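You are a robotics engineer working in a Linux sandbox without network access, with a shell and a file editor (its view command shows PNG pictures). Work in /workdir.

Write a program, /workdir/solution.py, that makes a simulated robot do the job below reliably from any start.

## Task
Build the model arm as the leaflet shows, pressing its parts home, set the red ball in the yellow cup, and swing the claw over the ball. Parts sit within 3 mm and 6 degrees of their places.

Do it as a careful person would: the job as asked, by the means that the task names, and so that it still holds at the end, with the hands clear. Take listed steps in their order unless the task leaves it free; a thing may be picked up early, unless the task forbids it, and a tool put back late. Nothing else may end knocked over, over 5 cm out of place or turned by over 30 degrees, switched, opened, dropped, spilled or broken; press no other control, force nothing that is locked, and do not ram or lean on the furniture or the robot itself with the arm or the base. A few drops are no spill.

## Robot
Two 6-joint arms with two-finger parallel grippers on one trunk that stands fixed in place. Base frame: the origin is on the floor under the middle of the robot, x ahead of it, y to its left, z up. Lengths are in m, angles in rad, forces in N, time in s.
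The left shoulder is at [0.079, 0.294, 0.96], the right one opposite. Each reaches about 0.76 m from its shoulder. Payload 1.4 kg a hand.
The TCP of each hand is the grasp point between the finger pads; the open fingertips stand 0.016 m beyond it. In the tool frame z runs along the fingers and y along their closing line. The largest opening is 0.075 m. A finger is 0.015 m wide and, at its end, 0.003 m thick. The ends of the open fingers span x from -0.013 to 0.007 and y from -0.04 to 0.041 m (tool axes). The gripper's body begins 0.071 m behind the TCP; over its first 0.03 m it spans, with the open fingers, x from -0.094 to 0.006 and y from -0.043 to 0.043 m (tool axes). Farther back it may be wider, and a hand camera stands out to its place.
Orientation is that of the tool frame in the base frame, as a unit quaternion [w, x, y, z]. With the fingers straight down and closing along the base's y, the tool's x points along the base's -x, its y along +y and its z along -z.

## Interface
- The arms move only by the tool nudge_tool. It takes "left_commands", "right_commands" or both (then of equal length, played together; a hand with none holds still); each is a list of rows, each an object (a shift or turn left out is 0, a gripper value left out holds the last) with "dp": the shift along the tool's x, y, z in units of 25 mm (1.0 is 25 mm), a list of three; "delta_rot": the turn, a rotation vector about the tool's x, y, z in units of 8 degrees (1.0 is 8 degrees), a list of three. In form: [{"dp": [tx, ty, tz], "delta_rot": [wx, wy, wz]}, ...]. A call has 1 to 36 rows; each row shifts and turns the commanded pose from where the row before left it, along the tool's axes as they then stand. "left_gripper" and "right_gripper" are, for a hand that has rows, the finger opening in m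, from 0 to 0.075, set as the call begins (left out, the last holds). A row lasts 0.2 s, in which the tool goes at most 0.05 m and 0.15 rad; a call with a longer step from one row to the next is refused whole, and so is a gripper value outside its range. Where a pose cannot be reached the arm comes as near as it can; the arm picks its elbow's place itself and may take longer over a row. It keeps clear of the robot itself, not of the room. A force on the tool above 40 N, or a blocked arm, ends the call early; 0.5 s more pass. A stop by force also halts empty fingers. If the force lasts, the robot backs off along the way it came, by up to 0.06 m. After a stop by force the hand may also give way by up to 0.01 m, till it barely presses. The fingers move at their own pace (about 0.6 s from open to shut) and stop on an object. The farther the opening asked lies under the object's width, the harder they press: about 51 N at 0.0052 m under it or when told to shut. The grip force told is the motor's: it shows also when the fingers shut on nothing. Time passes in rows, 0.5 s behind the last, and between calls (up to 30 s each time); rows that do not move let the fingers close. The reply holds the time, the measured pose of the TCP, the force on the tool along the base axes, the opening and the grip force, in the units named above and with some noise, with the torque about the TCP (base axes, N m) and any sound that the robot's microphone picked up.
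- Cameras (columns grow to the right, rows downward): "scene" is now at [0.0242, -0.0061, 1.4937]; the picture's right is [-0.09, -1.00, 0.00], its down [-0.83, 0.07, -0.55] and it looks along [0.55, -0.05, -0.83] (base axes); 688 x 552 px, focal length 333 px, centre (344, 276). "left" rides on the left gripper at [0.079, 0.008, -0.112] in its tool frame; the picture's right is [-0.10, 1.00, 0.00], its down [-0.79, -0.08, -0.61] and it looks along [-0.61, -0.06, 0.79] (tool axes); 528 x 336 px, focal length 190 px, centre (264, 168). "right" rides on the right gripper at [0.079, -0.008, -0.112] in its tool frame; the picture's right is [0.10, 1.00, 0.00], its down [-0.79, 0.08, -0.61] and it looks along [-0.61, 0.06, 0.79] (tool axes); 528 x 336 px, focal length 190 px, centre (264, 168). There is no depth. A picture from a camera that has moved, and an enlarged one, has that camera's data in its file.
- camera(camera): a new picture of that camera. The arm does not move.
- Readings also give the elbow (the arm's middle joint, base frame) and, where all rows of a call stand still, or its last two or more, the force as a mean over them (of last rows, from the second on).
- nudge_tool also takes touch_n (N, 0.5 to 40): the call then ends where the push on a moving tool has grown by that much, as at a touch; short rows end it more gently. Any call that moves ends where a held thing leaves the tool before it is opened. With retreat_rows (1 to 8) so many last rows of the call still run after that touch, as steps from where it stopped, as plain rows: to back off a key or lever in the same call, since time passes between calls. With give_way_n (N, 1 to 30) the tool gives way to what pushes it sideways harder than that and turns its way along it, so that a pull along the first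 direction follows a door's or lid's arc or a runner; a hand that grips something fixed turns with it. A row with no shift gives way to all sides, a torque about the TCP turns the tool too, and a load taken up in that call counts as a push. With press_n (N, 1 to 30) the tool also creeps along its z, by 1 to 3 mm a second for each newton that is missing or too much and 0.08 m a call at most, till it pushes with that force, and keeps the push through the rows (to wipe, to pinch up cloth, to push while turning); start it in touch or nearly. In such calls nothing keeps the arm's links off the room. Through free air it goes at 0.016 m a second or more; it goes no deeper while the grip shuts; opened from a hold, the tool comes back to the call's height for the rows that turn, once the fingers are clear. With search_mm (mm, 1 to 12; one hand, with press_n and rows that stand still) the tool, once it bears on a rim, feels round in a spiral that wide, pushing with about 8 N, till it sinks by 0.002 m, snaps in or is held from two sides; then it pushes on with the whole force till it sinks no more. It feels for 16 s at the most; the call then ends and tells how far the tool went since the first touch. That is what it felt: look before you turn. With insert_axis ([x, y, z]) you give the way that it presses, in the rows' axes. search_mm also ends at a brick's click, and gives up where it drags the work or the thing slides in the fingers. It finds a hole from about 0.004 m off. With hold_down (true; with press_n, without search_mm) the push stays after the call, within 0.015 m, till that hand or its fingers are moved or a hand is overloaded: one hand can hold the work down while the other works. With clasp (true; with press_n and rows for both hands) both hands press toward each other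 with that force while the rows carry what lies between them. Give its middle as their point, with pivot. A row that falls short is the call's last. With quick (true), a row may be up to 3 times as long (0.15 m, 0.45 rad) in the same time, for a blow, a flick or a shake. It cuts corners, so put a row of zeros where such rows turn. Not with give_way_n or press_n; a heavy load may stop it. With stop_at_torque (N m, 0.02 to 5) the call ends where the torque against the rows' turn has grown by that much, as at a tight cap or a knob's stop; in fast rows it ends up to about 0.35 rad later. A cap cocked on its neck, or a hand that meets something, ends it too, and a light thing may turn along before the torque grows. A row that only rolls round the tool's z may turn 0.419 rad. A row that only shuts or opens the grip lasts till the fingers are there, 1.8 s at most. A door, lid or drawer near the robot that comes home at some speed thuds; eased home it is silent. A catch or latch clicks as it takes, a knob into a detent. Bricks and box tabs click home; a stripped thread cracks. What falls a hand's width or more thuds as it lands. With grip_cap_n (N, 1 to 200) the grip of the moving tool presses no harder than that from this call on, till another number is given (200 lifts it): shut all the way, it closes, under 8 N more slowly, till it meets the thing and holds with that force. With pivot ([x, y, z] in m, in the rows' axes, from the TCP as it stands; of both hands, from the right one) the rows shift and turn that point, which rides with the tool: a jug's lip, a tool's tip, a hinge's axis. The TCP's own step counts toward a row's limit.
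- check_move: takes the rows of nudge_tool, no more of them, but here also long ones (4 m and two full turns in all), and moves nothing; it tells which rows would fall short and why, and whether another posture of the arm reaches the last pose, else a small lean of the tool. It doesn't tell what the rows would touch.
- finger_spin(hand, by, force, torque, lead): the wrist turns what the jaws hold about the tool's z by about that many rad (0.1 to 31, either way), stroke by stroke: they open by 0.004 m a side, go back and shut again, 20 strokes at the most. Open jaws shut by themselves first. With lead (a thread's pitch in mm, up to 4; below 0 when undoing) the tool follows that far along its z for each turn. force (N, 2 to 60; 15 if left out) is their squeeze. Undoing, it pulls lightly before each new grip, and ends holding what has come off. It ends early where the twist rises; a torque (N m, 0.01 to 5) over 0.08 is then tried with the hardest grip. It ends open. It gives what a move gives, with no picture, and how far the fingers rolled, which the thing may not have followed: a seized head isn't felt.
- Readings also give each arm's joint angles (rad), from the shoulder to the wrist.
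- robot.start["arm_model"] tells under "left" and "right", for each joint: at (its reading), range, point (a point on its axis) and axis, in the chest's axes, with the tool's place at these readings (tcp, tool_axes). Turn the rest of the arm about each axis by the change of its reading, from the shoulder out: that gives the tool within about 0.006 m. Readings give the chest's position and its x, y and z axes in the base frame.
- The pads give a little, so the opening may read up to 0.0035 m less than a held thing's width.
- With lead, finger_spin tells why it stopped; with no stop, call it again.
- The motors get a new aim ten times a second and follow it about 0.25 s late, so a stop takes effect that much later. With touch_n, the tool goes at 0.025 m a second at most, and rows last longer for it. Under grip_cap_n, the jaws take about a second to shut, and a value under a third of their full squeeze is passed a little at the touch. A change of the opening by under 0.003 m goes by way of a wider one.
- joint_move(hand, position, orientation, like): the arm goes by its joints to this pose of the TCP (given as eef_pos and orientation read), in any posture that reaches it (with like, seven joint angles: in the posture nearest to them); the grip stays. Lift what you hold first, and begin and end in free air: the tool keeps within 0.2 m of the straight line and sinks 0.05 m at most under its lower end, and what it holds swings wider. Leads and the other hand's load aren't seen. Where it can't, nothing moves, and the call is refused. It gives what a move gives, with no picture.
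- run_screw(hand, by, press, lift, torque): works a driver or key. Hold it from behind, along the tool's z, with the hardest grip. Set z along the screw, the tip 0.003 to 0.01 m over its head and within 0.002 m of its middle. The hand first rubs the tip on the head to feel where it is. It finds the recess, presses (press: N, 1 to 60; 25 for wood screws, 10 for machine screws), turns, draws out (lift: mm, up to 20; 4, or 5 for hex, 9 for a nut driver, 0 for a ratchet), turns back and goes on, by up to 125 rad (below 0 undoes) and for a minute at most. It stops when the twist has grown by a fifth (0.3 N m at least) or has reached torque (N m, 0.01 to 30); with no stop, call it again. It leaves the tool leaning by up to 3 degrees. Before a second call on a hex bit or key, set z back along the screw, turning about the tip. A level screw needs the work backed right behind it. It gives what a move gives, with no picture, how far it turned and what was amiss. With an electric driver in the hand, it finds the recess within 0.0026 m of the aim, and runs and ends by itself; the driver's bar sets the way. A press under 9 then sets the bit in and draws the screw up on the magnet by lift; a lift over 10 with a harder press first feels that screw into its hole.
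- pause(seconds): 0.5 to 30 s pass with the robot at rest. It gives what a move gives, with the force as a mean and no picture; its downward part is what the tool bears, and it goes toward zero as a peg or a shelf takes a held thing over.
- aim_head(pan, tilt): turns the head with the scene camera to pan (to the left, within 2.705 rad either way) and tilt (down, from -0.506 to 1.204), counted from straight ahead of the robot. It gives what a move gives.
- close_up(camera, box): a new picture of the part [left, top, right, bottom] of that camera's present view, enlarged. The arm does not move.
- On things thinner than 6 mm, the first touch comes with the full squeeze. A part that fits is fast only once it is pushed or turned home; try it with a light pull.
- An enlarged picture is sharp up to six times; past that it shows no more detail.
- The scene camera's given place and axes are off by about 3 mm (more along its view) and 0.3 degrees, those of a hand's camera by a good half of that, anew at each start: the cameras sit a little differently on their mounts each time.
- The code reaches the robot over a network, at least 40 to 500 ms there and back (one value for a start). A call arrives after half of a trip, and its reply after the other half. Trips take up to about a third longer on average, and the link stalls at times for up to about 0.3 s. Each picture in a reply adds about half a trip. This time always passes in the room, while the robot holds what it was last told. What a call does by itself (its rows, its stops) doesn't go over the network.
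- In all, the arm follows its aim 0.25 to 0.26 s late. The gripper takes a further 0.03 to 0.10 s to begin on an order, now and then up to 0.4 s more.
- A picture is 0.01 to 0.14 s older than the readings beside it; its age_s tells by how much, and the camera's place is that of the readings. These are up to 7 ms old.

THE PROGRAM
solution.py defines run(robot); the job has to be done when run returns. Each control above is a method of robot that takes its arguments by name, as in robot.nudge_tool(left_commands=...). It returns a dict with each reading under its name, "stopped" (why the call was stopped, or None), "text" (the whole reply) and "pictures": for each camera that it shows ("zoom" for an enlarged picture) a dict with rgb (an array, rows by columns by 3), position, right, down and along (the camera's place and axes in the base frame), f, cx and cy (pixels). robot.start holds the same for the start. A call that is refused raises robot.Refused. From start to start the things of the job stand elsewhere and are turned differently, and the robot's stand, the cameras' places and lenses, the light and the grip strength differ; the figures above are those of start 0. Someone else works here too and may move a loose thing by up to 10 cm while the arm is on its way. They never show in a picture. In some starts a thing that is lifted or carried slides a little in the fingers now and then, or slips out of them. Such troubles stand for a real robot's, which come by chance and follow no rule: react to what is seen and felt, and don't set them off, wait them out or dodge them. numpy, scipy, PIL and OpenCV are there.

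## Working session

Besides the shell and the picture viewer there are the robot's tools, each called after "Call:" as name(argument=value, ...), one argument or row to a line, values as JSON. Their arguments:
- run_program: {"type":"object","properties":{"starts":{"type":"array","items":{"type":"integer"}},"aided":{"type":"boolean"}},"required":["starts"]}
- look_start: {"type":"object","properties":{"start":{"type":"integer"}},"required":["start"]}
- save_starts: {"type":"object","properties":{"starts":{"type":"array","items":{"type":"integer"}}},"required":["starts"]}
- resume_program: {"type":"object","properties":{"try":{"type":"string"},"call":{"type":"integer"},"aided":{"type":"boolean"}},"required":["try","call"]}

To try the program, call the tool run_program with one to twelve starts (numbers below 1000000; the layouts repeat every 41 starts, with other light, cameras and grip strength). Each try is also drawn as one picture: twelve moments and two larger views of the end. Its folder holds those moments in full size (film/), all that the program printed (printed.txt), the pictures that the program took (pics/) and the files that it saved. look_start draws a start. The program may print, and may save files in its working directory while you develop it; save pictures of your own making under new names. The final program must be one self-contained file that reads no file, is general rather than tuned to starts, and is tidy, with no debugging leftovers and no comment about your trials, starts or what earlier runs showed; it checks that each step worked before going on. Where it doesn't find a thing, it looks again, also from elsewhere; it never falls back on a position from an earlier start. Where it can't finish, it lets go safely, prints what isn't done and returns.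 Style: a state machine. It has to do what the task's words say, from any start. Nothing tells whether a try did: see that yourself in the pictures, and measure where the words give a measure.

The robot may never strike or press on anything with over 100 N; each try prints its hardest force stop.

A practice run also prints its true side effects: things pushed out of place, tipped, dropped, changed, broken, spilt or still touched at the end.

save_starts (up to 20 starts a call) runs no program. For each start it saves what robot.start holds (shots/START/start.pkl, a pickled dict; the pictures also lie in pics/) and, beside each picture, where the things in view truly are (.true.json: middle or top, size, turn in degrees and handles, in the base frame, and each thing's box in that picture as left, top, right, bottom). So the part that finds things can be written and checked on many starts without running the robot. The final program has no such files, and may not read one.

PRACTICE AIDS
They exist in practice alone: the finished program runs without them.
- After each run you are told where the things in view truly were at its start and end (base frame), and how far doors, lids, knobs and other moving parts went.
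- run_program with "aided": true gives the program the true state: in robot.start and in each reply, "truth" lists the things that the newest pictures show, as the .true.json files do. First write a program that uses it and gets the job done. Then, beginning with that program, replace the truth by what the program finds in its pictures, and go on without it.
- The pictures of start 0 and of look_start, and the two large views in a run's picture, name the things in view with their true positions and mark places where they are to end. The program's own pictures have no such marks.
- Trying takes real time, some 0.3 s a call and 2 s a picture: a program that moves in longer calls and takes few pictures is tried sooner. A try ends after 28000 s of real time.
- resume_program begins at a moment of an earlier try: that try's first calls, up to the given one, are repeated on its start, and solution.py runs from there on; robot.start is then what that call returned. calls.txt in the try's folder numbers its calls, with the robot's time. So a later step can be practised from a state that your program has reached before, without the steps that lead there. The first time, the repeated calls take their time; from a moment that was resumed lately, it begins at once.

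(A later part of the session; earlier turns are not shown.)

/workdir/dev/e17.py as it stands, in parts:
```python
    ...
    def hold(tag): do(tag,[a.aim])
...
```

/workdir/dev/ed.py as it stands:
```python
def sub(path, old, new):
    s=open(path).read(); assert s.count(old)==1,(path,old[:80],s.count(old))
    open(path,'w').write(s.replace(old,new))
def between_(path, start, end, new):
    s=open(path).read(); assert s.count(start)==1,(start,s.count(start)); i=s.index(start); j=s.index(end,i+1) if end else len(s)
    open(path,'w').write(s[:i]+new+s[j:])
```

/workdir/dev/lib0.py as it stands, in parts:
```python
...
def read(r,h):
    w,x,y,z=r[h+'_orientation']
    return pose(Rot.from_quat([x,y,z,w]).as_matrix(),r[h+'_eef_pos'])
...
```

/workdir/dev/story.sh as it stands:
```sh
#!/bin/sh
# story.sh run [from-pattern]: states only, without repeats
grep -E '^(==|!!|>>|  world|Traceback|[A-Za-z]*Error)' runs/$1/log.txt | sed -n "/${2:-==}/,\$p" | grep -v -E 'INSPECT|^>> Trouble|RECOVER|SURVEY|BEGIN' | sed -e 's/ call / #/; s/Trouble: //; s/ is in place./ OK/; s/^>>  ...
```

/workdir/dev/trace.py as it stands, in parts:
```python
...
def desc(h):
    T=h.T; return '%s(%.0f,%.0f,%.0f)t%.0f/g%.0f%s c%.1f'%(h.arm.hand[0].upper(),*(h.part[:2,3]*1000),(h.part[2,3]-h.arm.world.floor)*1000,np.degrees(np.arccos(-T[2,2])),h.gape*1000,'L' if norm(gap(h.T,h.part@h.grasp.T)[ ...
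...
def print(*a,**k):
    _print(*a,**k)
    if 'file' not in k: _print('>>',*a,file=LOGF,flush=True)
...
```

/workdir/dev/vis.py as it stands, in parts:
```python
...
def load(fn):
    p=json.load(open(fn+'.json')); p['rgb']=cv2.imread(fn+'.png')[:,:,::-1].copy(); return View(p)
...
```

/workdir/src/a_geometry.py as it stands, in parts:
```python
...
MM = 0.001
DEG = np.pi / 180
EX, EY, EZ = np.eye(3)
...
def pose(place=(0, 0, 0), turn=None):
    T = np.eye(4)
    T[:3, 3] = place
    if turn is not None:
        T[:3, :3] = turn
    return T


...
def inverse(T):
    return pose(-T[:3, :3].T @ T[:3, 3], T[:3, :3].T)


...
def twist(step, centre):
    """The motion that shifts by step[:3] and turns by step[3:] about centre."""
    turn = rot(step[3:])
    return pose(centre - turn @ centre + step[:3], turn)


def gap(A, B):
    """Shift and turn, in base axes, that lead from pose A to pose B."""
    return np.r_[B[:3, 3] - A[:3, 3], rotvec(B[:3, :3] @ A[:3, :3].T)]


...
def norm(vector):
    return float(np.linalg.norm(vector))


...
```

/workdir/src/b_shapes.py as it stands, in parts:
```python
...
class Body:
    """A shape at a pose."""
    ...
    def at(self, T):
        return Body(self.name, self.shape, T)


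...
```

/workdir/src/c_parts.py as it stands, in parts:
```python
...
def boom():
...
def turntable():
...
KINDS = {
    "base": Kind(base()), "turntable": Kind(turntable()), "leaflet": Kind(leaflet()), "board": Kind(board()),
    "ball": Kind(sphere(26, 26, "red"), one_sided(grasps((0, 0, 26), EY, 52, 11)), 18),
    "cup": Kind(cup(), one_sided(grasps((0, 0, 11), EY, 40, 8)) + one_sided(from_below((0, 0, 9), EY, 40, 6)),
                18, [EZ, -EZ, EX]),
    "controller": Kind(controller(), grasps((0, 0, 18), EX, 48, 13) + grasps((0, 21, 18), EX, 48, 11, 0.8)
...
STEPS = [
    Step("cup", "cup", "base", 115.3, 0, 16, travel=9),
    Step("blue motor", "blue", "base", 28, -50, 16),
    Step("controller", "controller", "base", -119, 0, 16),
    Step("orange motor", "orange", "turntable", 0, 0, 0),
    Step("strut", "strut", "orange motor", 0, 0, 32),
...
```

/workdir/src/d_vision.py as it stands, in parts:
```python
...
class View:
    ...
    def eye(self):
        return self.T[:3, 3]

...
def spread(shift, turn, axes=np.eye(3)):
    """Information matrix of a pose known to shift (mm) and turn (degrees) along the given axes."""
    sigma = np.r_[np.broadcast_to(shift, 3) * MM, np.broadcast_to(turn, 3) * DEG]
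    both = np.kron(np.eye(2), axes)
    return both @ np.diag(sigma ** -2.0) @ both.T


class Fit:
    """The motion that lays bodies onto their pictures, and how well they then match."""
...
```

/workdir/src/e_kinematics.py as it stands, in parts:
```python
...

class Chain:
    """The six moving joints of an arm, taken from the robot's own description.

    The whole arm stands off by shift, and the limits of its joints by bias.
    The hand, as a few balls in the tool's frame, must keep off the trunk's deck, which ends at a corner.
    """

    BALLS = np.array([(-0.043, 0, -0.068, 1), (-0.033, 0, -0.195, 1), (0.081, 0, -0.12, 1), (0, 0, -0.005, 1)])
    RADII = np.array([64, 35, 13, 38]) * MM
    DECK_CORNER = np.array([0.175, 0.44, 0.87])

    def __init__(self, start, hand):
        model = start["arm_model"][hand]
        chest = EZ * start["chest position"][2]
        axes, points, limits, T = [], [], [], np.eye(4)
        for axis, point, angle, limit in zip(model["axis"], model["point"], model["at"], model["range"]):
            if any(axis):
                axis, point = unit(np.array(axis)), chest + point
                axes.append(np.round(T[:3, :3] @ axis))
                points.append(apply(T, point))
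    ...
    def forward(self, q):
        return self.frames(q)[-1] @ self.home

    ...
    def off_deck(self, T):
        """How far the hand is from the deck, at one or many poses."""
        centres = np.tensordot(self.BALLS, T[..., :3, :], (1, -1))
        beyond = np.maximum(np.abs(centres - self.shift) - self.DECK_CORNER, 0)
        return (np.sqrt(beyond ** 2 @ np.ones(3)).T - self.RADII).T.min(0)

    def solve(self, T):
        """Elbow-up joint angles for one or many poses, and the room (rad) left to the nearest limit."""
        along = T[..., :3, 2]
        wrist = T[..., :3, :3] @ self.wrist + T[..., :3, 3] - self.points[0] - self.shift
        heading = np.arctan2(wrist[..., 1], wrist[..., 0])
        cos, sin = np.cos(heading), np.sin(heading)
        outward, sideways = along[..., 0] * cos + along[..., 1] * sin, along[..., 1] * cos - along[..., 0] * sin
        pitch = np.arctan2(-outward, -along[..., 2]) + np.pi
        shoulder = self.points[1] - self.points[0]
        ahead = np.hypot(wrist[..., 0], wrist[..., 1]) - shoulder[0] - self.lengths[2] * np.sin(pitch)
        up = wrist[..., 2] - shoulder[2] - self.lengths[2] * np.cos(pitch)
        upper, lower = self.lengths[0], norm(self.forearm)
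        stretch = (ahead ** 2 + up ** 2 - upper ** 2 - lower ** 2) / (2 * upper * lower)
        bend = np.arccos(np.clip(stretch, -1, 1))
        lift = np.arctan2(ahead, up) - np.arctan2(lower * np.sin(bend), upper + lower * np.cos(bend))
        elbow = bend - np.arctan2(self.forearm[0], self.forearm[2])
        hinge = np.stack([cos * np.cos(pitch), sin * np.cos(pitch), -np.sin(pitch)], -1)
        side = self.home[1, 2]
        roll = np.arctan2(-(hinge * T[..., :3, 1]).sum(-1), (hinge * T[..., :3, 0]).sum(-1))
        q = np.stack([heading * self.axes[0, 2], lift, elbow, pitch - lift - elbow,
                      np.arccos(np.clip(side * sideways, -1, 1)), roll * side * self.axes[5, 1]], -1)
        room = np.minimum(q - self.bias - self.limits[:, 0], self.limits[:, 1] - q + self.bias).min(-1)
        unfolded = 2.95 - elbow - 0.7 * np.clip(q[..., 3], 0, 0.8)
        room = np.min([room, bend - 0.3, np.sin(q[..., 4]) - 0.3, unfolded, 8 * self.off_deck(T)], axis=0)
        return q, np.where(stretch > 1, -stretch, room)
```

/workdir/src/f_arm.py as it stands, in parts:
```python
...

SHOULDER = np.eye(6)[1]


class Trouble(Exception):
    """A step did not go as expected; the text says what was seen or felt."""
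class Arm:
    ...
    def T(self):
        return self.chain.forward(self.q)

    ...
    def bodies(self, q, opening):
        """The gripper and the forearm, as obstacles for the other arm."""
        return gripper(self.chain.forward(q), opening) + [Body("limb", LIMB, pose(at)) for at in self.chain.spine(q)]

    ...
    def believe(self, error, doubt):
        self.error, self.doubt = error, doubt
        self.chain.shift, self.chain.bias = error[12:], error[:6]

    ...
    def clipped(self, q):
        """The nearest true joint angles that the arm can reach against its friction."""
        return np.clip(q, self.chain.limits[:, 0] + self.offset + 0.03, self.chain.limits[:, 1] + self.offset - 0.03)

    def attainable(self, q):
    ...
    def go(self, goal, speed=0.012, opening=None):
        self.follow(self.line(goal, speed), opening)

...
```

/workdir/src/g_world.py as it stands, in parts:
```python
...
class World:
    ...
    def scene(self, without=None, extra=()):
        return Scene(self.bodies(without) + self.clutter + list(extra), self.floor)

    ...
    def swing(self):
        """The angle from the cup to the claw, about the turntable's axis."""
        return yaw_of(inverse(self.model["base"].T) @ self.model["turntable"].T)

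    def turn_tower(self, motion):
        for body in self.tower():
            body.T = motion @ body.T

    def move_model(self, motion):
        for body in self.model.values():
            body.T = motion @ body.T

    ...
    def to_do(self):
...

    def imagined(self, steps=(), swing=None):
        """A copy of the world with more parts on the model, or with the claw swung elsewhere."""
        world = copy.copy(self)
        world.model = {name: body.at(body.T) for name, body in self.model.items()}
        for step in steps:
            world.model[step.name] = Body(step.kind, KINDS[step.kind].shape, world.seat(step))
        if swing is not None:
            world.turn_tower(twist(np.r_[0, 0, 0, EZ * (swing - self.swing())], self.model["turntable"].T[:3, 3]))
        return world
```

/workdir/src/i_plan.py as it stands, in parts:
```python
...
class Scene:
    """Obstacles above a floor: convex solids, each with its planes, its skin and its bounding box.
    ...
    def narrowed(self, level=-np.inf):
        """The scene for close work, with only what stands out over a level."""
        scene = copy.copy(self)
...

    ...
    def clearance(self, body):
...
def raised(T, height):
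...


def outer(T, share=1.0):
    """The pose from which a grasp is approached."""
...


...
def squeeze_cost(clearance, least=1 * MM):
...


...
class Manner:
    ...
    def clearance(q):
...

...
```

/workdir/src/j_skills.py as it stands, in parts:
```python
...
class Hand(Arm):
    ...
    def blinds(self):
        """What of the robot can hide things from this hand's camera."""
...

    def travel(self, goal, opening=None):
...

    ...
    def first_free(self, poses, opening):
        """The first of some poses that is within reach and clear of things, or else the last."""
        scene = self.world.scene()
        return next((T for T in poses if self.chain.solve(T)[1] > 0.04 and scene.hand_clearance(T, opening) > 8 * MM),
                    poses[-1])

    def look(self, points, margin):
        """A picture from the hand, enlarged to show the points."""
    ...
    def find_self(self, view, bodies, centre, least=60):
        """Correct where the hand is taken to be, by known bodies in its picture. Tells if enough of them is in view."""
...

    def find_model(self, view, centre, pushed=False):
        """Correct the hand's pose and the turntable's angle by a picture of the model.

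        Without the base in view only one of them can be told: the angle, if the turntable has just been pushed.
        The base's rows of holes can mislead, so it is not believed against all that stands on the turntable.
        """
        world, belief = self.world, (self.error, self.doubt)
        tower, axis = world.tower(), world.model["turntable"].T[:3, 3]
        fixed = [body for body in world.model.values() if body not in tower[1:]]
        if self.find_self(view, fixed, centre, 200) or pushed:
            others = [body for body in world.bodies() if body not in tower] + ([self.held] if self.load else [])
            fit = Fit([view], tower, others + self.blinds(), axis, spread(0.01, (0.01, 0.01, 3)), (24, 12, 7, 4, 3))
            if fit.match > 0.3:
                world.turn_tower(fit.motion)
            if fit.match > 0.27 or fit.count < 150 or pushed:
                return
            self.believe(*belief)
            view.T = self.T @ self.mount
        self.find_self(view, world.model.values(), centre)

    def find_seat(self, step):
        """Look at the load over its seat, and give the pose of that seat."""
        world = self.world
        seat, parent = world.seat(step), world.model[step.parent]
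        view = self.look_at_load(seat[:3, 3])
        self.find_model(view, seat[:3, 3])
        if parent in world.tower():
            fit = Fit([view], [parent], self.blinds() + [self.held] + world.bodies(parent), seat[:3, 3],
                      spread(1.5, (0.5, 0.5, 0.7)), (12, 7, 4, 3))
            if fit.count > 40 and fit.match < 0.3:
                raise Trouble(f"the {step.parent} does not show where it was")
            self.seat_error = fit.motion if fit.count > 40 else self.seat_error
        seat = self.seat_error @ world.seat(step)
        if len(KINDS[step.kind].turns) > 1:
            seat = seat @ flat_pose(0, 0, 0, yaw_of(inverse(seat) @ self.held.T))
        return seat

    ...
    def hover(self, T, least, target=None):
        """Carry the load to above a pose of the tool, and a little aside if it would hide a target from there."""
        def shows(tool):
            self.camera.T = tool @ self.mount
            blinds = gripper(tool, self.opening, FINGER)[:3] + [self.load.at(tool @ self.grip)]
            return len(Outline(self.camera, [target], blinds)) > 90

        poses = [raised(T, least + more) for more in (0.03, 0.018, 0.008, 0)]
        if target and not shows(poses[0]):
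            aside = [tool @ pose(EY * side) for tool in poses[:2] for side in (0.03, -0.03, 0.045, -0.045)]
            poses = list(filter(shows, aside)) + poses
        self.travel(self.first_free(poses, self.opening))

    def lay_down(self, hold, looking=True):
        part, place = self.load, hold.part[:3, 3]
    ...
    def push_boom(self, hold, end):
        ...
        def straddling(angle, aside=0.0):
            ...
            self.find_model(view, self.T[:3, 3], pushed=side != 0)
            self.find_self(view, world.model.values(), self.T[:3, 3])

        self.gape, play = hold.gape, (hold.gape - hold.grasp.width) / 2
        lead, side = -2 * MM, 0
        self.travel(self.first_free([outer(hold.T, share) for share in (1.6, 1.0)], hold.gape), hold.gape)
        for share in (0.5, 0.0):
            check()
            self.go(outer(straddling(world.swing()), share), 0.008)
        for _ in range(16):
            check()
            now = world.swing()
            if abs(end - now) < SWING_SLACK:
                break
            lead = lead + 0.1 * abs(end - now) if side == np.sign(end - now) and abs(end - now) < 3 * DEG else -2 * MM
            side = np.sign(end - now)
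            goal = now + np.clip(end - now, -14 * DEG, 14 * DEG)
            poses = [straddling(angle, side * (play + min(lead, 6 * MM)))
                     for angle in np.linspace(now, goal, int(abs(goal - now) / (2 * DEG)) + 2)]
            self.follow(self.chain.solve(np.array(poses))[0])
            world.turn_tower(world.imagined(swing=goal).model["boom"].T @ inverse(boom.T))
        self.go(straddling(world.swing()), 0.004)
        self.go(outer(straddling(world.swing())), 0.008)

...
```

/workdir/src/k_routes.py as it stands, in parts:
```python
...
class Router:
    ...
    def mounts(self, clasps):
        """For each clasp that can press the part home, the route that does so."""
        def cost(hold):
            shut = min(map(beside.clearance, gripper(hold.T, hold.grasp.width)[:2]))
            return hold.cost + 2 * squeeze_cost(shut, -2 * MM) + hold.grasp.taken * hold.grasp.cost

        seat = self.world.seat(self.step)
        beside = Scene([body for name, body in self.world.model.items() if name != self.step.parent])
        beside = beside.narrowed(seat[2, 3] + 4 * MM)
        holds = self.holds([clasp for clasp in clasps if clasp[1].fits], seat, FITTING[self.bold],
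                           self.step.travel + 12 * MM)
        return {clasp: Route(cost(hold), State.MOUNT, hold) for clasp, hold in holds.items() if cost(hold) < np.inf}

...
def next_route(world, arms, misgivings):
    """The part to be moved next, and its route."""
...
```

```bash
cd /workdir; export OMP_NUM_THREADS=1 OPENBLAS_NUM_THREADS=1; cat > /tmp/e.py <<'E'
exec(open('dev/ed.py').read())
# exact turning of the tower
sub('src/g_world.py','''    def move_model(self, motion):''','''    def swing_to(self, angle):
        self.turn_tower(twist(np.r_[0, 0, 0, EZ * (angle - self.swing())], self.model["turntable"].T[:3, 3]))

    def move_model(self, motion):''')
sub('src/g_world.py','''            world.turn_tower(twist(np.r_[0, 0, 0, EZ * (swing - self.swing())], self.model["turntable"].T[:3, 3]))''','''            world.swing_to(swing)''')
sub('src/j_skills.py','''            world.turn_tower(world.imagined(swing=goal).model["boom"].T @ inverse(boom.T))''','''            world.swing_to(goal)''')
sub('src/j_skills.py','''            self.go(outer(straddling(world.swing()), share), 0.008)
        for _ in range(16):''','''            self.go(outer(straddling(world.swing()), share), 0.008)
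        if gap(straddling(world.swing()), self.T)[2] > 8 * MM:
            raise Trouble(f"the {self.hand} hand is held up on its way to the boom")
        for _ in range(16):''')
# search for the tower's angle
between_('src/j_skills.py','''    def find_model(self, view, centre, pushed=False):''','''    def find_seat(self, step):''','''    def find_tower(self, view):
        """The fit of all that stands on the turntable. If much is in view and matches ill, other angles are tried."""
        tower, axis = self.world.tower(), self.world.model["turntable"].T[:3, 3]
        others = [body for body in self.world.bodies() if body not in tower] + ([self.held] if self.load else [])

        def fitted(turn, slack):
            return Fit([view], tower, others + self.blinds(), axis, spread(0.01, (0.01, 0.01, slack)),
                       (24, 12, 7, 4, 3), np.r_[0, 0, 0, EZ * turn * DEG])

        fit = fitted(0, 3)
        if fit.match < 0.3 and fit.count > 150:
            turned = max((fitted(turn, 20) for turn in (-4, 4, -8, 8, -13, 13, -19, 19)), key=lambda fit: fit.match)
            return turned if turned.match > 0.45 and turned.count > 150 else fit
        return fit

    def find_model(self, view, centre, pushed=False):
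        """Correct the hand's pose and the turntable's angle by a picture of the model.

        Without the base in view only one of them can be told: the angle, if the turntable has just been pushed.
        The base's rows of holes can mislead, so it is not believed against all that stands on the turntable.
        """
        world, belief = self.world, (self.error, self.doubt)
        fixed = [body for body in world.model.values() if body not in world.tower()[1:]]
        if self.find_self(view, fixed, centre, 200) or pushed:
            fit = self.find_tower(view)
            if fit.match > 0.3:
                world.turn_tower(fit.motion)
            if fit.match > 0.27 or fit.count < 150 or pushed:
                return
            self.believe(*belief)
            view.T = self.T @ self.mount
        self.find_self(view, world.model.values(), centre)

''')
# hover: the load too must be clear
sub('src/j_skills.py','''        self.travel(self.first_free(poses, self.opening))

    def lay_down''','''        scene = self.world.scene()
        clear = [tool for tool in poses if scene.clearance(self.load.at(tool @ self.grip)) > 3 * MM]
        self.travel(self.first_free(clear or poses, self.opening))

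    def lay_down''')
sub('src/k_routes.py','''            return hold.cost + 2 * squeeze_cost(shut, -2 * MM) + hold.grasp.taken * hold.grasp.cost
''','''            return hold.cost + 2 * squeeze_cost(shut, -2 * MM) + hold.grasp.taken * hold.grasp.cost + 5 * overhung
''')
sub('src/k_routes.py','''        beside = beside.narrowed(seat[2, 3] + 4 * MM)
''','''        beside = beside.narrowed(seat[2, 3] + 4 * MM)
        overhung = beside.clearance(self.part.at(raised(seat, 0.06))) < 5 * MM
''')
# lean at full stretch
between_('src/e_kinematics.py','''    def solve(self, T):''',None,'''    def solve(self, T):
        """Elbow-up joint angles for one or many poses, and the room (rad) left to the nearest limit.

        Near full stretch the elbow keeps its least bend, and the tool leans outward to get to its place.
        """
        along, place = T[..., :3, 2], T[..., :3, 3] - self.points[0] - self.shift
        wrist = T[..., :3, :3] @ self.wrist + place
        heading = np.arctan2(wrist[..., 1], wrist[..., 0])
        cos, sin = np.cos(heading), np.sin(heading)
        outward, sideways = along[..., 0] * cos + along[..., 1] * sin, along[..., 1] * cos - along[..., 0] * sin
        pitch = np.arctan2(-outward, -along[..., 2]) + np.pi
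        hinge = np.stack([cos * np.cos(pitch), sin * np.cos(pitch), -np.sin(pitch)], -1)
        side = self.home[1, 2]
        roll = np.arctan2(-(hinge * T[..., :3, 1]).sum(-1), (hinge * T[..., :3, 0]).sum(-1))

        def in_plane(point):
            """A point in the arm's plane as a complex number: up from the shoulder, and ahead of it."""
            shoulder = self.points[1] - self.points[0]
            return point[..., 2] - shoulder[2] + 1j * (point[..., 0] * cos + point[..., 1] * sin - shoulder[0])

        upper, lower = self.lengths[0], norm(self.forearm)
        tip = in_plane(place)
        hand = in_plane(wrist) - self.lengths[2] * np.exp(1j * pitch) - tip
        kink, longest = np.angle(hand / tip), abs(upper + lower * np.exp(1j * self.LEAST_BEND))
        lean = np.maximum(kink_for(np.abs(tip), np.abs(hand), longest) - np.abs(kink), 0) * np.sign(kink)
        reach = tip + hand * np.exp(1j * lean)
        bend = kink_for(upper, lower, np.abs(reach))
        lift = np.angle(reach) - np.angle(upper + lower * np.exp(1j * bend))
        elbow = bend - np.arctan2(self.forearm[0], self.forearm[2])
        q = np.stack([heading * self.axes[0, 2], lift, elbow, pitch + lean - lift - elbow,
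                      np.arccos(np.clip(side * sideways, -1, 1)), roll * side * self.axes[5, 1]], -1)
        room = np.minimum(q - self.bias - self.limits[:, 0], self.limits[:, 1] - q + self.bias).min(-1)
        stretched, unfolded = bend - 0.3 - 0.55 * np.abs(lean), 2.95 - elbow - 0.7 * np.clip(q[..., 3], 0, 0.8)
        return q, np.min([room, stretched, np.sin(q[..., 4]) - 0.3, unfolded, 8 * self.off_deck(T)], axis=0)
''')
sub('src/e_kinematics.py','''class Chain:
''','''def kink_for(first, second, span):
    """The angle by which two joined links must be kinked to have that span."""
    return np.arccos(np.clip((span ** 2 - first ** 2 - second ** 2) / (2 * first * second), -1, 1))


class Chain:
''')
sub('src/e_kinematics.py','''    DECK_CORNER = np.array([0.175, 0.44, 0.87])
''','''    DECK_CORNER = np.array([0.175, 0.44, 0.87])
    LEAST_BEND = 0.355
''')
sub('src/f_arm.py','''        """The nearest true joint angles that the arm can reach against its friction."""
        return np.clip(q, self.chain.limits[:, 0] + self.offset + 0.03, self.chain.limits[:, 1] + self.offset - 0.03)
''','''        """The nearest true joint angles that the arm can reach against its friction, short of full stretch."""
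        low, high = self.chain.limits.T + self.offset
        return np.clip(q, np.maximum(low + 0.03, np.where(ELBOW, 0.55, -np.inf)), high - 0.03)
''')
sub('src/f_arm.py','''SHOULDER = np.eye(6)[1]
''','''SHOULDER, ELBOW = np.eye(6)[1:3]
''')
E
python3 /tmp/e.py; ./mk.sh dev/trace.py; cat dev/vis.py | head -20
cat > /tmp/a.py <<'E'
import sys; sys.argv=['x']
exec(open('dev/snap.py').read().split("if __name__")[0])
w,arms=load('028_start35',111)
a=arms[1]; c=a.chain
print(c.limits.round(2), c.lengths, c.forearm, np.arctan2(c.forearm[0],c.forearm[2]))
old={}; exec(open('bak/src028/a_geometry.py').read()+open('bak/src028/e_kinematics.py').read(),old)
rng=np.random.default_rng(0)
Ts=np.array([pose(rng.uniform((.2,-.6,.74),(.75,.2,1.1)),R_) for R_ in Rotation.random(20000,random_state=1).as_matrix()])
t=time.time(); q,room=c.solve(Ts); t1=time.time()-t; t=time.time(); q0,room0=old['Chain'].solve(c,Ts); print(t1,time.time()-t)
ok=room0>0.06; print(ok.sum(), np.abs(q-q0)[ok].max(), np.abs(room-room0)[ok].max(), (room>0.06).sum(), (room>0.02).sum(), (room0>0.02).sum())
new=np.flatnonzero((room>-0.08)&(room0<=0.02))
G=np.array([gap(c.forward(q[i]),Ts[i]) for i in new]); print(len(new), np.linalg.norm(G[:,:3],axis=1).max(), np.degrees(np.linalg.norm(G[:,3:],axis=1).max()))
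t=time.time(); [c.solve(T) for T in Ts[:2000]]; t1=time.time()-t; t=time.time(); [old['Chain'].solve(c,T) for T in Ts[:2000]]; print(t1,time.time()-t)
t=time.time(); p,r=next_route(w,arms,{}); print(p.name,r.state,r.cost,[desc(h) for h in r.holds],time.time()-t)
# overhang
for sw in (55,42,31,25,20):
    out=[]
    for i,st in enumerate(STEPS):
        ww=w.imagined([s for s in STEPS[:i] if s.name not in w.model],swing=sw*DEG)
        if st.name in ww.model: continue
        seat=ww.seat(st); b=Scene([b for n,b in ww.model.items() if n!=st.parent]).narrowed(seat[2,3]+4*MM)
        out.append('%s %.0f'%(st.name[:7],b.clearance(Body('',KINDS[st.kind].shape,raised(seat,.06)))*1000))
    print(sw,out)
E
python3 /tmp/a.py
```

```text
import sys,json,pickle,glob,os,time
for f in sorted(glob.glob('/workdir/src/[a-y]_*.py')): exec(compile(open(f).read(),f,'exec'))
sys.path.insert(0,'/workdir/dev')
from mont import mont
np.set_printoptions(precision=2,suppress=True,linewidth=200)
def load(fn):
    p=json.load(open(fn+'.json')); p['rgb']=cv2.imread(fn+'.png')[:,:,::-1].copy(); return View(p)
def draw(v,bodies,others=(),s=2,crop=None,im=None):
    o=Outline(v,bodies,others,most=4000)
    im=cv2.resize(v.rgb[:,:,::-1],None,fx=s,fy=s,interpolation=cv2.INTER_CUBIC if s>=1 else cv2.INTER_AREA)
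    for p,sg in zip(o.pixels,o.signed): cv2.circle(im,tuple(np.round(((p+.5)*s-.5)*16).astype(int)),14,(0,255,0) if sg else (255,0,255),-1,cv2.LINE_AA,4)
    if crop and len(o):
        a=np.maximum((o.pixels.min(0)-crop)*s,0).astype(int); b=((o.pixels.max(0)+crop)*s).astype(int); im=im[a[1]:b[1],a[0]:b[0]]
    return im
def sil(v,bodies,im,s=1):
    W,H=v.size; g=np.stack(np.meshgrid(np.arange(W),np.arange(H)),-1).reshape(-1,2).astype(float)
    o=v.cast(bodies,g)[2].reshape(H,W)
    for i in range(len(bodies)):
        for c in cv2.findContours((o==i).astype(np.uint8),cv2.RETR_LIST,1)[0]: cv2.polylines(im,[((c+.5)*s).astype(np.int32)],True,(0,255,255),1)
    return im
[[-2.58  3.02]
 [-1.54  2.06]
 [ 0.03  3.05]
 [-1.54  1.54]
 [ 0.03  3.11]
 [-2.06  2.06]] [0.26 0.24 0.07] [-0.06  0.    0.24] -0.24015988126023097
0.045578718185424805 0.034207820892333984
1980 3.552713678800501e-15 3.608224830031759e-15 1980 2227 2156
748 0.00015680157165675945 13.837672606575687
0.7111837863922119 0.36408376693725586
controller None inf [] 0.7163791656494141
55 ['control 12', 'orange  12', 'strut 12', 'boom 12', 'lower c 12', 'upper c 12', 'green m 12', 'left ja 12', 'right j 12', 'ball 12']
42 ['control 12', 'orange  12', 'strut 12', 'boom 12', 'lower c 12', 'upper c 12', 'green m 12', 'left ja 12', 'right j 12', 'ball 12']
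31 ['control 12', 'orange  12', 'strut 12', 'boom 12', 'lower c 12', 'upper c 12', 'green m 12', 'left ja 12', 'right j 12', 'ball 3']
25 ['control 12', 'orange  12', 'strut 12', 'boom 12', 'lower c 12', 'upper c 12', 'green m 12', 'left ja 12', 'right j 12', 'ball -9']
20 ['control 12', 'orange  12', 'strut 12', 'boom 12', 'lower c 12', 'upper c 12', 'green m 12', 'left ja 12', 'right j 12', 'ball -20']
```

```bash
cd /workdir; export OMP_NUM_THREADS=1 OPENBLAS_NUM_THREADS=1; cat > /tmp/a.py <<'E'
import sys; sys.argv=['x']
exec(open('dev/snap.py').read().split("if __name__")[0])
w,arms=load('028_start35',111)
a=arms[1]; c=a.chain; print(c.shift)
st=w.to_do()[0]; seat=w.seat(st)
for g in KINDS['controller'].holds:
    T=seat@g.T
    if not g.fits or T[2,2]>-.9: continue
    q,room=c.solve(np.array([T,raised(T,.022),outer(T)]))
    print((g.T[:3,3]*1000).round(),'z',T[:3,2].round(2),'x',T[:3,0].round(2),'room',room.round(3),'lean',[round(np.degrees(norm(gap(c.forward(q[0]),T)[3:])),1)],q[0].round(2))
E
python3 /tmp/a.py
```

```text
[-0.01 -0.    0.01]
[ 0.  1. 21.] z [ 0.01  0.   -1.  ] x [-0.04 -1.   -0.  ] room [0.03 0.02 0.01] lean [np.float64(2.9)] [ 0.06  1.29  0.6   1.2   1.57 -1.48]
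[ 0.  0. 21.] z [-0.   -0.17 -0.99] x [-0.04 -0.98  0.17] room [ 0.01  0.01 -0.  ] lean [np.float64(4.2)] [ 0.11  1.31  0.6   1.19  1.74 -1.42]
[ 0.  2. 21.] z [ 0.01  0.18 -0.98] x [-0.03 -0.98 -0.18] room [0.03 0.03 0.01] lean [np.float64(2.4)] [ 0.    1.28  0.6   1.21  1.39 -1.53]
[ 0. -0. 21.] z [-0.01 -0.34 -0.94] x [-0.04 -0.94  0.34] room [-0.01 -0.01 -0.03] lean [np.float64(6.2)] [ 0.16  1.34  0.6   1.17  1.91 -1.36]
[ 0.  2. 20.] z [ 0.02  0.34 -0.94] x [-0.03 -0.94 -0.34] room [0.03 0.02 0.01] lean [np.float64(2.6)] [-0.06  1.28  0.6   1.22  1.22 -1.59]
[ 0. -1. 21.] z [ 0.01  0.   -1.  ] x [0.04 1.   0.  ] room [0.03 0.02 0.01] lean [np.float64(2.7)] [-0.1   1.29  0.6   1.2   1.57  1.5 ]
[ 0. -0. 21.] z [ 0.01  0.18 -0.98] x [0.03 0.98 0.18] room [0.02 0.01 0.  ] lean [np.float64(3.6)] [-0.16  1.31  0.6   1.19  1.39  1.45]
[ 0. -2. 21.] z [-0.   -0.17 -0.99] x [ 0.04  0.98 -0.17] room [0.03 0.03 0.01] lean [np.float64(2.4)] [-0.05  1.28  0.6   1.22  1.74  1.56]
[ 0.  0. 21.] z [ 0.02  0.34 -0.94] x [0.03 0.94 0.34] room [ 0.   -0.   -0.02] lean [np.float64(5.4)] [-0.21  1.34  0.6   1.17  1.22  1.39]
[ 0. -2. 20.] z [-0.01 -0.34 -0.94] x [ 0.04  0.94 -0.34] room [0.03 0.02 0.01] lean [np.float64(2.9)] [0.01 1.28 0.6  1.23 1.92 1.62]
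[ 0. 22. 23.] z [ 0.01  0.   -1.  ] x [-0.04 -1.   -0.  ] room [0.03 0.02 0.01] lean [np.float64(2.6)] [ 0.02  1.28  0.6   1.21  1.57 -1.52]
[ 0. 21. 23.] z [-0.   -0.17 -0.99] x [-0.04 -0.98  0.17] room [0.02 0.02 0.  ] lean [np.float64(3.4)] [ 0.07  1.3   0.6   1.2   1.74 -1.46]
[ 0. 23. 23.] z [ 0.01  0.18 -0.98] x [-0.03 -0.98 -0.18] room [0.03 0.02 0.01] lean [np.float64(2.5)] [-0.04  1.28  0.6   1.22  1.39 -1.57]
[ 0. 20. 23.] z [-0.01 -0.34 -0.94] x [-0.04 -0.94  0.34] room [ 0.01  0.   -0.01] lean [np.float64(5.1)] [ 0.12  1.33  0.6   1.18  1.91 -1.4 ]
[ 0. 24. 22.] z [ 0.02  0.34 -0.94] x [-0.03 -0.94 -0.34] room [0.03 0.02 0.01] lean [np.float64(3.1)] [-0.1   1.28  0.6   1.23  1.22 -1.63]
[ 0. 20. 23.] z [ 0.01  0.   -1.  ] x [0.04 1.   0.  ] room [0.02 0.02 0.01] lean [np.float64(3.2)] [-0.14  1.29  0.6   1.2   1.57  1.46]
[ 0. 21. 23.] z [ 0.01  0.18 -0.98] x [0.03 0.98 0.18] room [ 0.01  0.01 -0.01] lean [np.float64(4.6)] [-0.2   1.3   0.6   1.18  1.4   1.41]
[ 0. 19. 23.] z [-0.   -0.17 -0.99] x [ 0.04  0.98 -0.17] room [0.03 0.02 0.01] lean [np.float64(2.5)] [-0.09  1.28  0.6   1.21  1.74  1.52]
[ 0. 22. 23.] z [ 0.02  0.34 -0.94] x [0.03 0.94 0.34] room [-0.01 -0.01 -0.03] lean [np.float64(6.8)] [-0.24  1.33  0.6   1.16  1.23  1.35]
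[ 0. 18. 22.] z [-0.01 -0.34 -0.94] x [ 0.04  0.94 -0.34] room [0.03 0.02 0.01] lean [np.float64(2.6)] [-0.03  1.28  0.6   1.22  1.92  1.58]
[  0. -20.  23.] z [ 0.01  0.   -1.  ] x [-0.04 -1.   -0.  ] room [0.02 0.01 0.  ] lean [np.float64(3.5)] [ 0.1   1.28  0.6   1.19  1.57 -1.44]
[  0. -21.  23.] z [-0.   -0.17 -0.99] x [-0.04 -0.98  0.17] room [ 0.01 -0.   -0.01] lean [np.float64(5.2)] [ 0.15  1.3   0.6   1.18  1.74 -1.38]
[  0. -19.  23.] z [ 0.01  0.18 -0.98] x [-0.03 -0.98 -0.18] room [0.03 0.02 0.01] lean [np.float64(2.6)] [ 0.04  1.28  0.6   1.21  1.4  -1.49]
[  0. -22.  23.] z [-0.01 -0.34 -0.94] x [-0.04 -0.94  0.34] room [-0.02 -0.02 -0.04] lean [np.float64(7.8)] [ 0.2   1.33  0.6   1.16  1.91 -1.32]
[  0. -18.  22.] z [ 0.02  0.34 -0.94] x [-0.03 -0.94 -0.34] room [0.03 0.03 0.01] lean [np.float64(2.4)] [-0.02  1.28  0.6   1.22  1.22 -1.55]
[  0. -22.  23.] z [ 0.01  0.   -1.  ] x [0.04 1.   0.  ] room [0.03 0.02 0.01] lean [np.float64(2.5)] [-0.06  1.29  0.6   1.21  1.57  1.54]
[  0. -21.  23.] z [ 0.01  0.18 -0.98] x [0.03 0.98 0.18] room [0.03 0.02 0.01] lean [np.float64(3.0)] [-0.12  1.3   0.6   1.2   1.39  1.49]
[  0. -23.  23.] z [-0.   -0.17 -0.99] x [ 0.04  0.98 -0.17] room [0.03 0.02 0.01] lean [np.float64(2.7)] [-0.01  1.28  0.6   1.22  1.74  1.6 ]
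[  0. -20.  23.] z [ 0.02  0.34 -0.94] x [0.03 0.94 0.34] room [ 0.01  0.01 -0.01] lean [np.float64(4.4)] [-0.17  1.33  0.6   1.18  1.22  1.43]
[  0. -24.  22.] z [-0.01 -0.34 -0.94] x [ 0.04  0.94 -0.34] room [0.02 0.01 0.  ] lean [np.float64(3.5)] [0.05 1.28 0.6  1.23 1.92 1.66]
```

```bash
cd /workdir; export OMP_NUM_THREADS=1 OPENBLAS_NUM_THREADS=1; sed -i 's/bend - 0.3 - 0.55 \* np.abs(lean)/bend - 0.3 - 0.3 * np.abs(lean)/' src/e_kinematics.py; cat > /tmp/a.py <<'E'
import sys; sys.argv=['x']
exec(open('dev/snap.py').read().split("if __name__")[0])
w,arms=load('028_start35',111)
t=time.time(); p,r=next_route(w,arms,{}); print(p.name,r.state,r.cost,[desc(h) for h in r.holds],time.time()-t)
E
python3 /tmp/a.py; for s in 36 39 40 38; do echo "#### $s"; sh dev/story.sh 028_start$s | grep -B2 -A3 '!!' | cut -c1-150 | grep -v "^  world"; done
```

```text
controller State.PICK 6.989602964269741 ['L(477,281,8)t20/g66 c0.0'] 2.1147921085357666
#### 36
   ok strut OK
== 362 #202 PICK boom L(427,340,5)t0/g38 c0.2 route 4.9
!! the left camera does not show things where they were seen
== 390 #221 PICK boom L(455,297,5)t38/g38 c0.7 route 3.4
== 419 #232 MOUNT boom L(507,-123,135)t38/g38 c0.5 route 0.5
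--
== 749 #416 PICK jaw R(621,-268,13)t29/g34L c1.7 route 15.1
== 797 #430 STAGE jaw R(422,100,18)t27/g34 c0.1 route 11.2
!! there is no free way for the right arm
== 810 #442 STAGE jaw R(422,100,18)t27/g34 c0.1 route 11.2
== 846 #455 PICK jaw L(423,101,18)t12/g29 c1.3 route 8.4
== 888 #470 HAND_OVER jaw L(439,70,160)t43/g23 c0.0 R(439,70,160)t57/g42 c0.0 route 7.3
== 926 #491 MOUNT jaw R(609,-212,151)t38/g42 c0.4 route 0.4
!! the right jaw does not go home
== 1124 #632 MOUNT jaw R(612,-209,151)t38/g42 c0.6 route 7.6
   ok right jaw OK
#### 39
== 378 #233 PICK boom L(514,266,5)t50/g38 c0.3 route 3.9
== 393 #242 MOUNT boom L(568,-124,135)t50/g38 c0.9 route 0.9
!! the boom is held up on its way down
== 413 #258 MOUNT boom L(568,-124,135)t50/g38 c1.1 route 8.1
   ok boom OK
--
== 648 #404 PICK jaw R(591,79,58)t50/g42 c0.9 route 3.2
== 665 #414 MOUNT jaw R(665,-219,151)t51/g42 c0.3 route 0.3
!! the left jaw is held up on its way down
== 682 #429 MOUNT jaw R(664,-220,151)t52/g42 c0.3 route 7.3
!! the left jaw is held up on its way down
== 709 #444 MOUNT jaw R(664,-220,151)t50/g42 c0.2 route 28.2
   ok left jaw OK
#### 40
== 365 #214 PICK boom L(378,297,5)t44/g38 c2.2 route 3.9
== 385 #225 MOUNT boom L(467,-163,135)t44/g38 c0.1 route 0.1
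!! the boom does not go home
== 543 #336 STAGE boom L(408,201,5)t44/g38 c0.3 route 4.7
== 566 #346 PICK boom R(407,200,5)t30/g38 c0.0 route 0.9
#### 38
== 0 #12 PICK cup R(449,56,5)t20/g58 c0.3 route 1.0
!! the cup does not show as it was seen
== 52 #29 PICK cup R(429,9,6)t0/g58 c0.2 route 1.3
== 81 #43 MOUNT cup R(438,-415,16)t0/g58 c0.0 route 0.0
--
   ok orange motor OK
== 324 #188 PICK strut R(519,-56,5)t16/g38L c3.5 route 3.7
!! the right fingers shut to 24 mm on the strut
== 352 #211 EXAMINE  
```

```bash
cd /workdir; awk '/call 242 MOUNT/,/call 2[67][0-9] INSPECT/' runs/028_start39/log.txt | cut -c1-190 | head -50; echo; awk '/call 414 MOUNT/,/call 444 MOUNT/' runs/028_start39/log.txt | cut -c1-190 | head -50
```

```text
== 393 call 242 MOUNT boom L(568,-124,135)t50/g38 c0.9 route 0.9
   400 l travel<hover<fit_part n28 at [ 558.5 -121.6  922.8] miss [2.1 3.1 2.6 | -0.2 -0.1 1.4] w19.5 F [-5.9, 3.0, -1.5] 
     fit#60/238 find_load boom [0.6 -0.3 0.5 | 0.2 0.0 0.4] m0.92 n112
     fit#60/239 find_self 5 [3.0 -2.4 3.7 | -0.8 -0.5 0.4] m0.94 n319
     fit#60/240 find_model 3 [0.0 0.0 0.0 | -0.0 0.0 3.0] m0.45 n116
     fit#60/241 find_seat strut [1.6 -0.5 1.7 | 0.1 -0.1 -0.4] m0.75 n104
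    seat: part is off [-7.5 -1.7 32.0 | 0.8 0.9 -4.4] swing 57.6 grip [-0.1 -0.1 -0.7 | -0.1 -0.4 -0.4]
   402 l go<align<fit_part n6 at [ 564.3 -119.8  911.7] miss [-0.8 0.9 -8.7 | 0.6 0.3 0.1] w19.5 F [0.2, -1.1, 1.4] 
!! Trouble: the boom is held up on its way down
>> Trouble: the boom is held up on its way down.
== 402 call 245 RECOVER  
   404 l go<withdraw<recover n5 at [ 564.7 -119.9  924.3] miss [-0.4 0.1 2.3 | -0.1 -0.1 -0.1] w19.5 F [-6.2, 5.9, -2.5] 
== 404 call 246 SURVEY  
   413 l travel<park<look_at_desk n29 at [197.7 606.7 967.4] miss [-1.9 1.2 0.5 | -0.2 0.2 -0.3] w19.3 F [0.3, 0.6, 0.5] 
  world leaf(727,119,131) boar(543,232,33) ball(593,-362,26) gree(474,138,20) weig(420,155,6) weig(424,16,6) jaw(606,79,40) jaw(486,41,15) missing [] swing 54.4
== 413 call 258 MOUNT boom L(568,-124,135)t50/g38 c1.1 route 8.1
   429 l travel<hover<fit_part n29 at [ 559.2 -122.7  922.3] miss [1.6 3.8 -6.9 | 0.0 0.7 0.8] w19.3 F [-2.2, 0.7, -1.2] 
     fit#61/242 find_load boom [0.6 0.3 1.1 | 0.6 0.9 0.3] m0.38 n106
     fit#61/243 find_load boom [-2.7 2.1 2.3 | -0.2 0.2 -0.3] m0.42 n96
     fit#61/244 find_load boom [-0.3 0.7 -1.8 | 1.0 1.1 0.6] m0.43 n105
     fit#61/245 find_load boom [0.9 -0.4 -1.9 | 1.2 1.3 0.4] m0.42 n98
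     fit#61/246 find_load boom [-2.2 2.0 -0.0 | 0.0 0.2 0.6] m0.35 n120
     fit#61/247 find_load boom [0.4 -0.8 1.2 | -0.8 -1.2 0.4] m0.23 n128
     fit#61/248 find_load boom [-0.6 0.5 1.6 | -0.8 -1.0 0.2] m0.54 n96
     fit#61/249 find_load boom [-2.5 1.9 -2.9 | 0.7 1.0 0.7] m0.40 n105
     fit#61/250 find_load boom [-3.2 2.0 -0.2 | 0.3 0.8 0.9] m0.31 n111
     fit#61/251 find_load boom [1.4 -0.6 1.1 | 0.4 0.6 0.3] m0.39 n110
     fit#61/252 find_load boom [-3.0 2.6 3.3 | -0.4 -0.6 0.0] m0.31 n119
     fit#61/253 find_load boom [-1.6 -0.3 -0.0 | -1.8 -1.1 1.2] m0.18 n158
     fit#61/254 find_load boom [0.5 0.1 3.5 | -1.0 -1.1 0.3] m0.44 n130
     fit#61/255 find_load boom [-1.5 1.4 1.2 | 0.5 1.2 0.6] m0.35 n134
     fit#61/256 find_load boom [1.8 -1.9 -0.6 | -0.8 -0.6 0.6] m0.22 n159
     fit#61/257 find_load boom [-8.0 6.1 2.6 | -0.2 -0.4 -0.8] m0.32 n141
     fit#61/258 find_load boom [-1.8 1.5 1.4 | -0.9 -1.9 0.3] m0.42 n134
     fit#61/259 find_load boom [-0.7 -0.1 0.4 | 0.5 1.0 0.6] m0.37 n130
     fit#61/260 find_load boom [-0.6 1.3 0.4 | -0.3 0.7 0.5] m0.25 n159
     fit#61/261 find_load boom [-1.3 1.5 -0.7 | -0.5 -1.3 -0.2] m0.23 n155
     fit#61/262 find_load boom [-3.3 2.7 2.1 | -0.6 -1.5 -0.3] m0.23 n158
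     fit#61/263 find_load boom [-1.0 0.9 1.2 | -1.2 -1.0 0.3] m0.57 n86
     fit#61/264 find_load boom [-9.2 7.4 2.1 | -0.6 -1.0 -0.2] m0.44 n90
     fit#61/265 find_load boom [-4.4 3.2 3.3 | -2.0 -2.7 0.6] m0.43 n107
     fit#61/266 find_load boom [0.1 0.0 -0.2 | 0.1 -0.4 0.3] m0.75 n77
     fit#61/267 find_load boom [-1.9 1.6 -0.5 | 2.6 2.6 0.6] m0.81 n85
     fit#61/268 find_load boom [-5.1 3.6 4.3 | -0.3 -0.8 0.5] m0.63 n79
     fit#61/269 find_load boom [-4.3 3.9 2.8 | -0.4 -0.9 -0.3] m0.51 n89
     fit#61/270 find_load boom [-1.0 0.9 -1.2 | 2.2 2.5 0.3] m0.45 n94
     fit#61/271 find_load boom [-1.4 0.8 -1.1 | 1.2 1.9 0.8] m0.36 n123
     fit#61/272 find_self 5 [1.8 -2.3 3.5 | -0.7 -0.4 0.2] m0.94 n316
     fit#61/273 find_model 3 [0.0 0.0 0.0 | -0.0 0.0 2.9] m0.48 n129
     fit#61/274 find_seat strut [1.2 -0.4 1.3 | 0.1 -0.0 -0.5] m0.80 n130

== 665 call 414 MOUNT jaw R(665,-219,151)t51/g42 c0.3 route 0.3
   670 r travel<hover<fit_part n19 at [ 661.5 -229.3  963.6] miss [-3.1 3.9 -7.8 | 0.3 1.4 1.4] w22.9 F [1.6, -0.6, 0.2] 
     fit#101/405 find_load jaw [-0.6 -0.6 -1.3 | -1.2 1.8 -0.2] m0.82 n100
     fit#101/406 find_load jaw [0.8 0.7 0.2 | 0.1 0.2 -0.1] m0.88 n100
     fit#101/407 find_load jaw [-2.1 -2.2 0.2 | -0.3 0.6 -0.1] m0.84 n100
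     fit#101/408 find_self 11 [0.2 2.9 0.6 | -0.1 -0.1 0.4] m0.84 n589
     fit#101/409 find_seat boom [-0.1 -0.1 0.1 | -0.2 -0.2 -0.2] m0.80 n403
    seat: part is off [3.1 -7.6 59.4 | -0.6 -0.0 -1.6] swing 41.6 grip [-0.1 0.8 2.0 | 2.4 -0.3 0.1]
   673 r go<align<fit_part n9 at [ 661.2 -222.   929.5] miss [-2.2 -3.0 -10.0 | 0.2 1.3 -0.4] w22.9 F [-1.5, -0.2, -0.9] 
!! Trouble: the left jaw is held up on its way down
>> Trouble: the left jaw is held up on its way down.
== 673 call 417 RECOVER  
   675 r go<withdraw<recover n8 at [ 661.7 -221.8  964.4] miss [-0.3 -0.2 -0.0 | -0.1 0.6 -0.0] w22.9 F [-2.3, -0.6, -1.5] 
== 675 call 418 SURVEY  
   682 r travel<park<look_at_desk n19 at [ 198.8 -598.6  971.3] miss [0.4 -1.7 -5.9 | 0.9 0.8 -0.4] w22.9 F [0.2, 2.1, -1.5] 
  world leaf(727,119,131) boar(538,227,33) ball(594,-362,26) jaw(479,37,14) missing [] swing 41.1
== 682 call 429 MOUNT jaw R(664,-220,151)t52/g42 c0.3 route 7.3
   697 r travel<hover<fit_part n19 at [ 663.8 -224.6  959.7] miss [-6.2 -1.4 -4.4 | 0.5 1.6 -0.3] w22.9 F [-1.0, 0.0, -0.4] 
     fit#102/410 find_load jaw [-0.3 -0.3 -2.1 | -0.0 0.4 -0.1] m0.82 n96
     fit#102/411 find_self 11 [1.4 3.3 1.3 | -0.2 -0.4 0.7] m0.84 n585
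     fit#102/412 find_seat boom [0.1 0.1 -0.1 | -0.2 -0.0 -0.1] m0.80 n395
    seat: part is off [6.5 -1.6 54.7 | 1.1 -2.6 -0.3] swing 41.1 grip [-0.0 0.4 2.8 | 0.5 -0.3 0.1]
   700 r go<align<fit_part n8 at [ 661.9 -228.5  931.9] miss [-3.9 2.3 -11.9 | 0.1 1.7 0.2] w22.9 F [1.4, -0.1, 0.5] 
!! Trouble: the left jaw is held up on its way down
>> Trouble: the left jaw is held up on its way down.
== 700 call 432 RECOVER  
   702 r go<withdraw<recover n8 at [ 662.4 -229.   970.9] miss [-0.4 0.6 -4.1 | -0.1 0.6 -0.1] w22.9 F [0.2, -0.5, 0.0] 
== 702 call 433 SURVEY  
   709 r travel<park<look_at_desk n19 at [ 199.2 -597.4  969.3] miss [-0.5 -2.6 -3.9 | 0.2 0.4 -0.1] w22.9 F [-0.8, 1.4, -1.4] 
  world leaf(727,119,131) boar(538,227,33) ball(594,-362,26) jaw(479,37,14) missing [] swing 41.1
== 709 call 444 MOUNT jaw R(664,-220,151)t50/g42 c0.2 route 28.2
```

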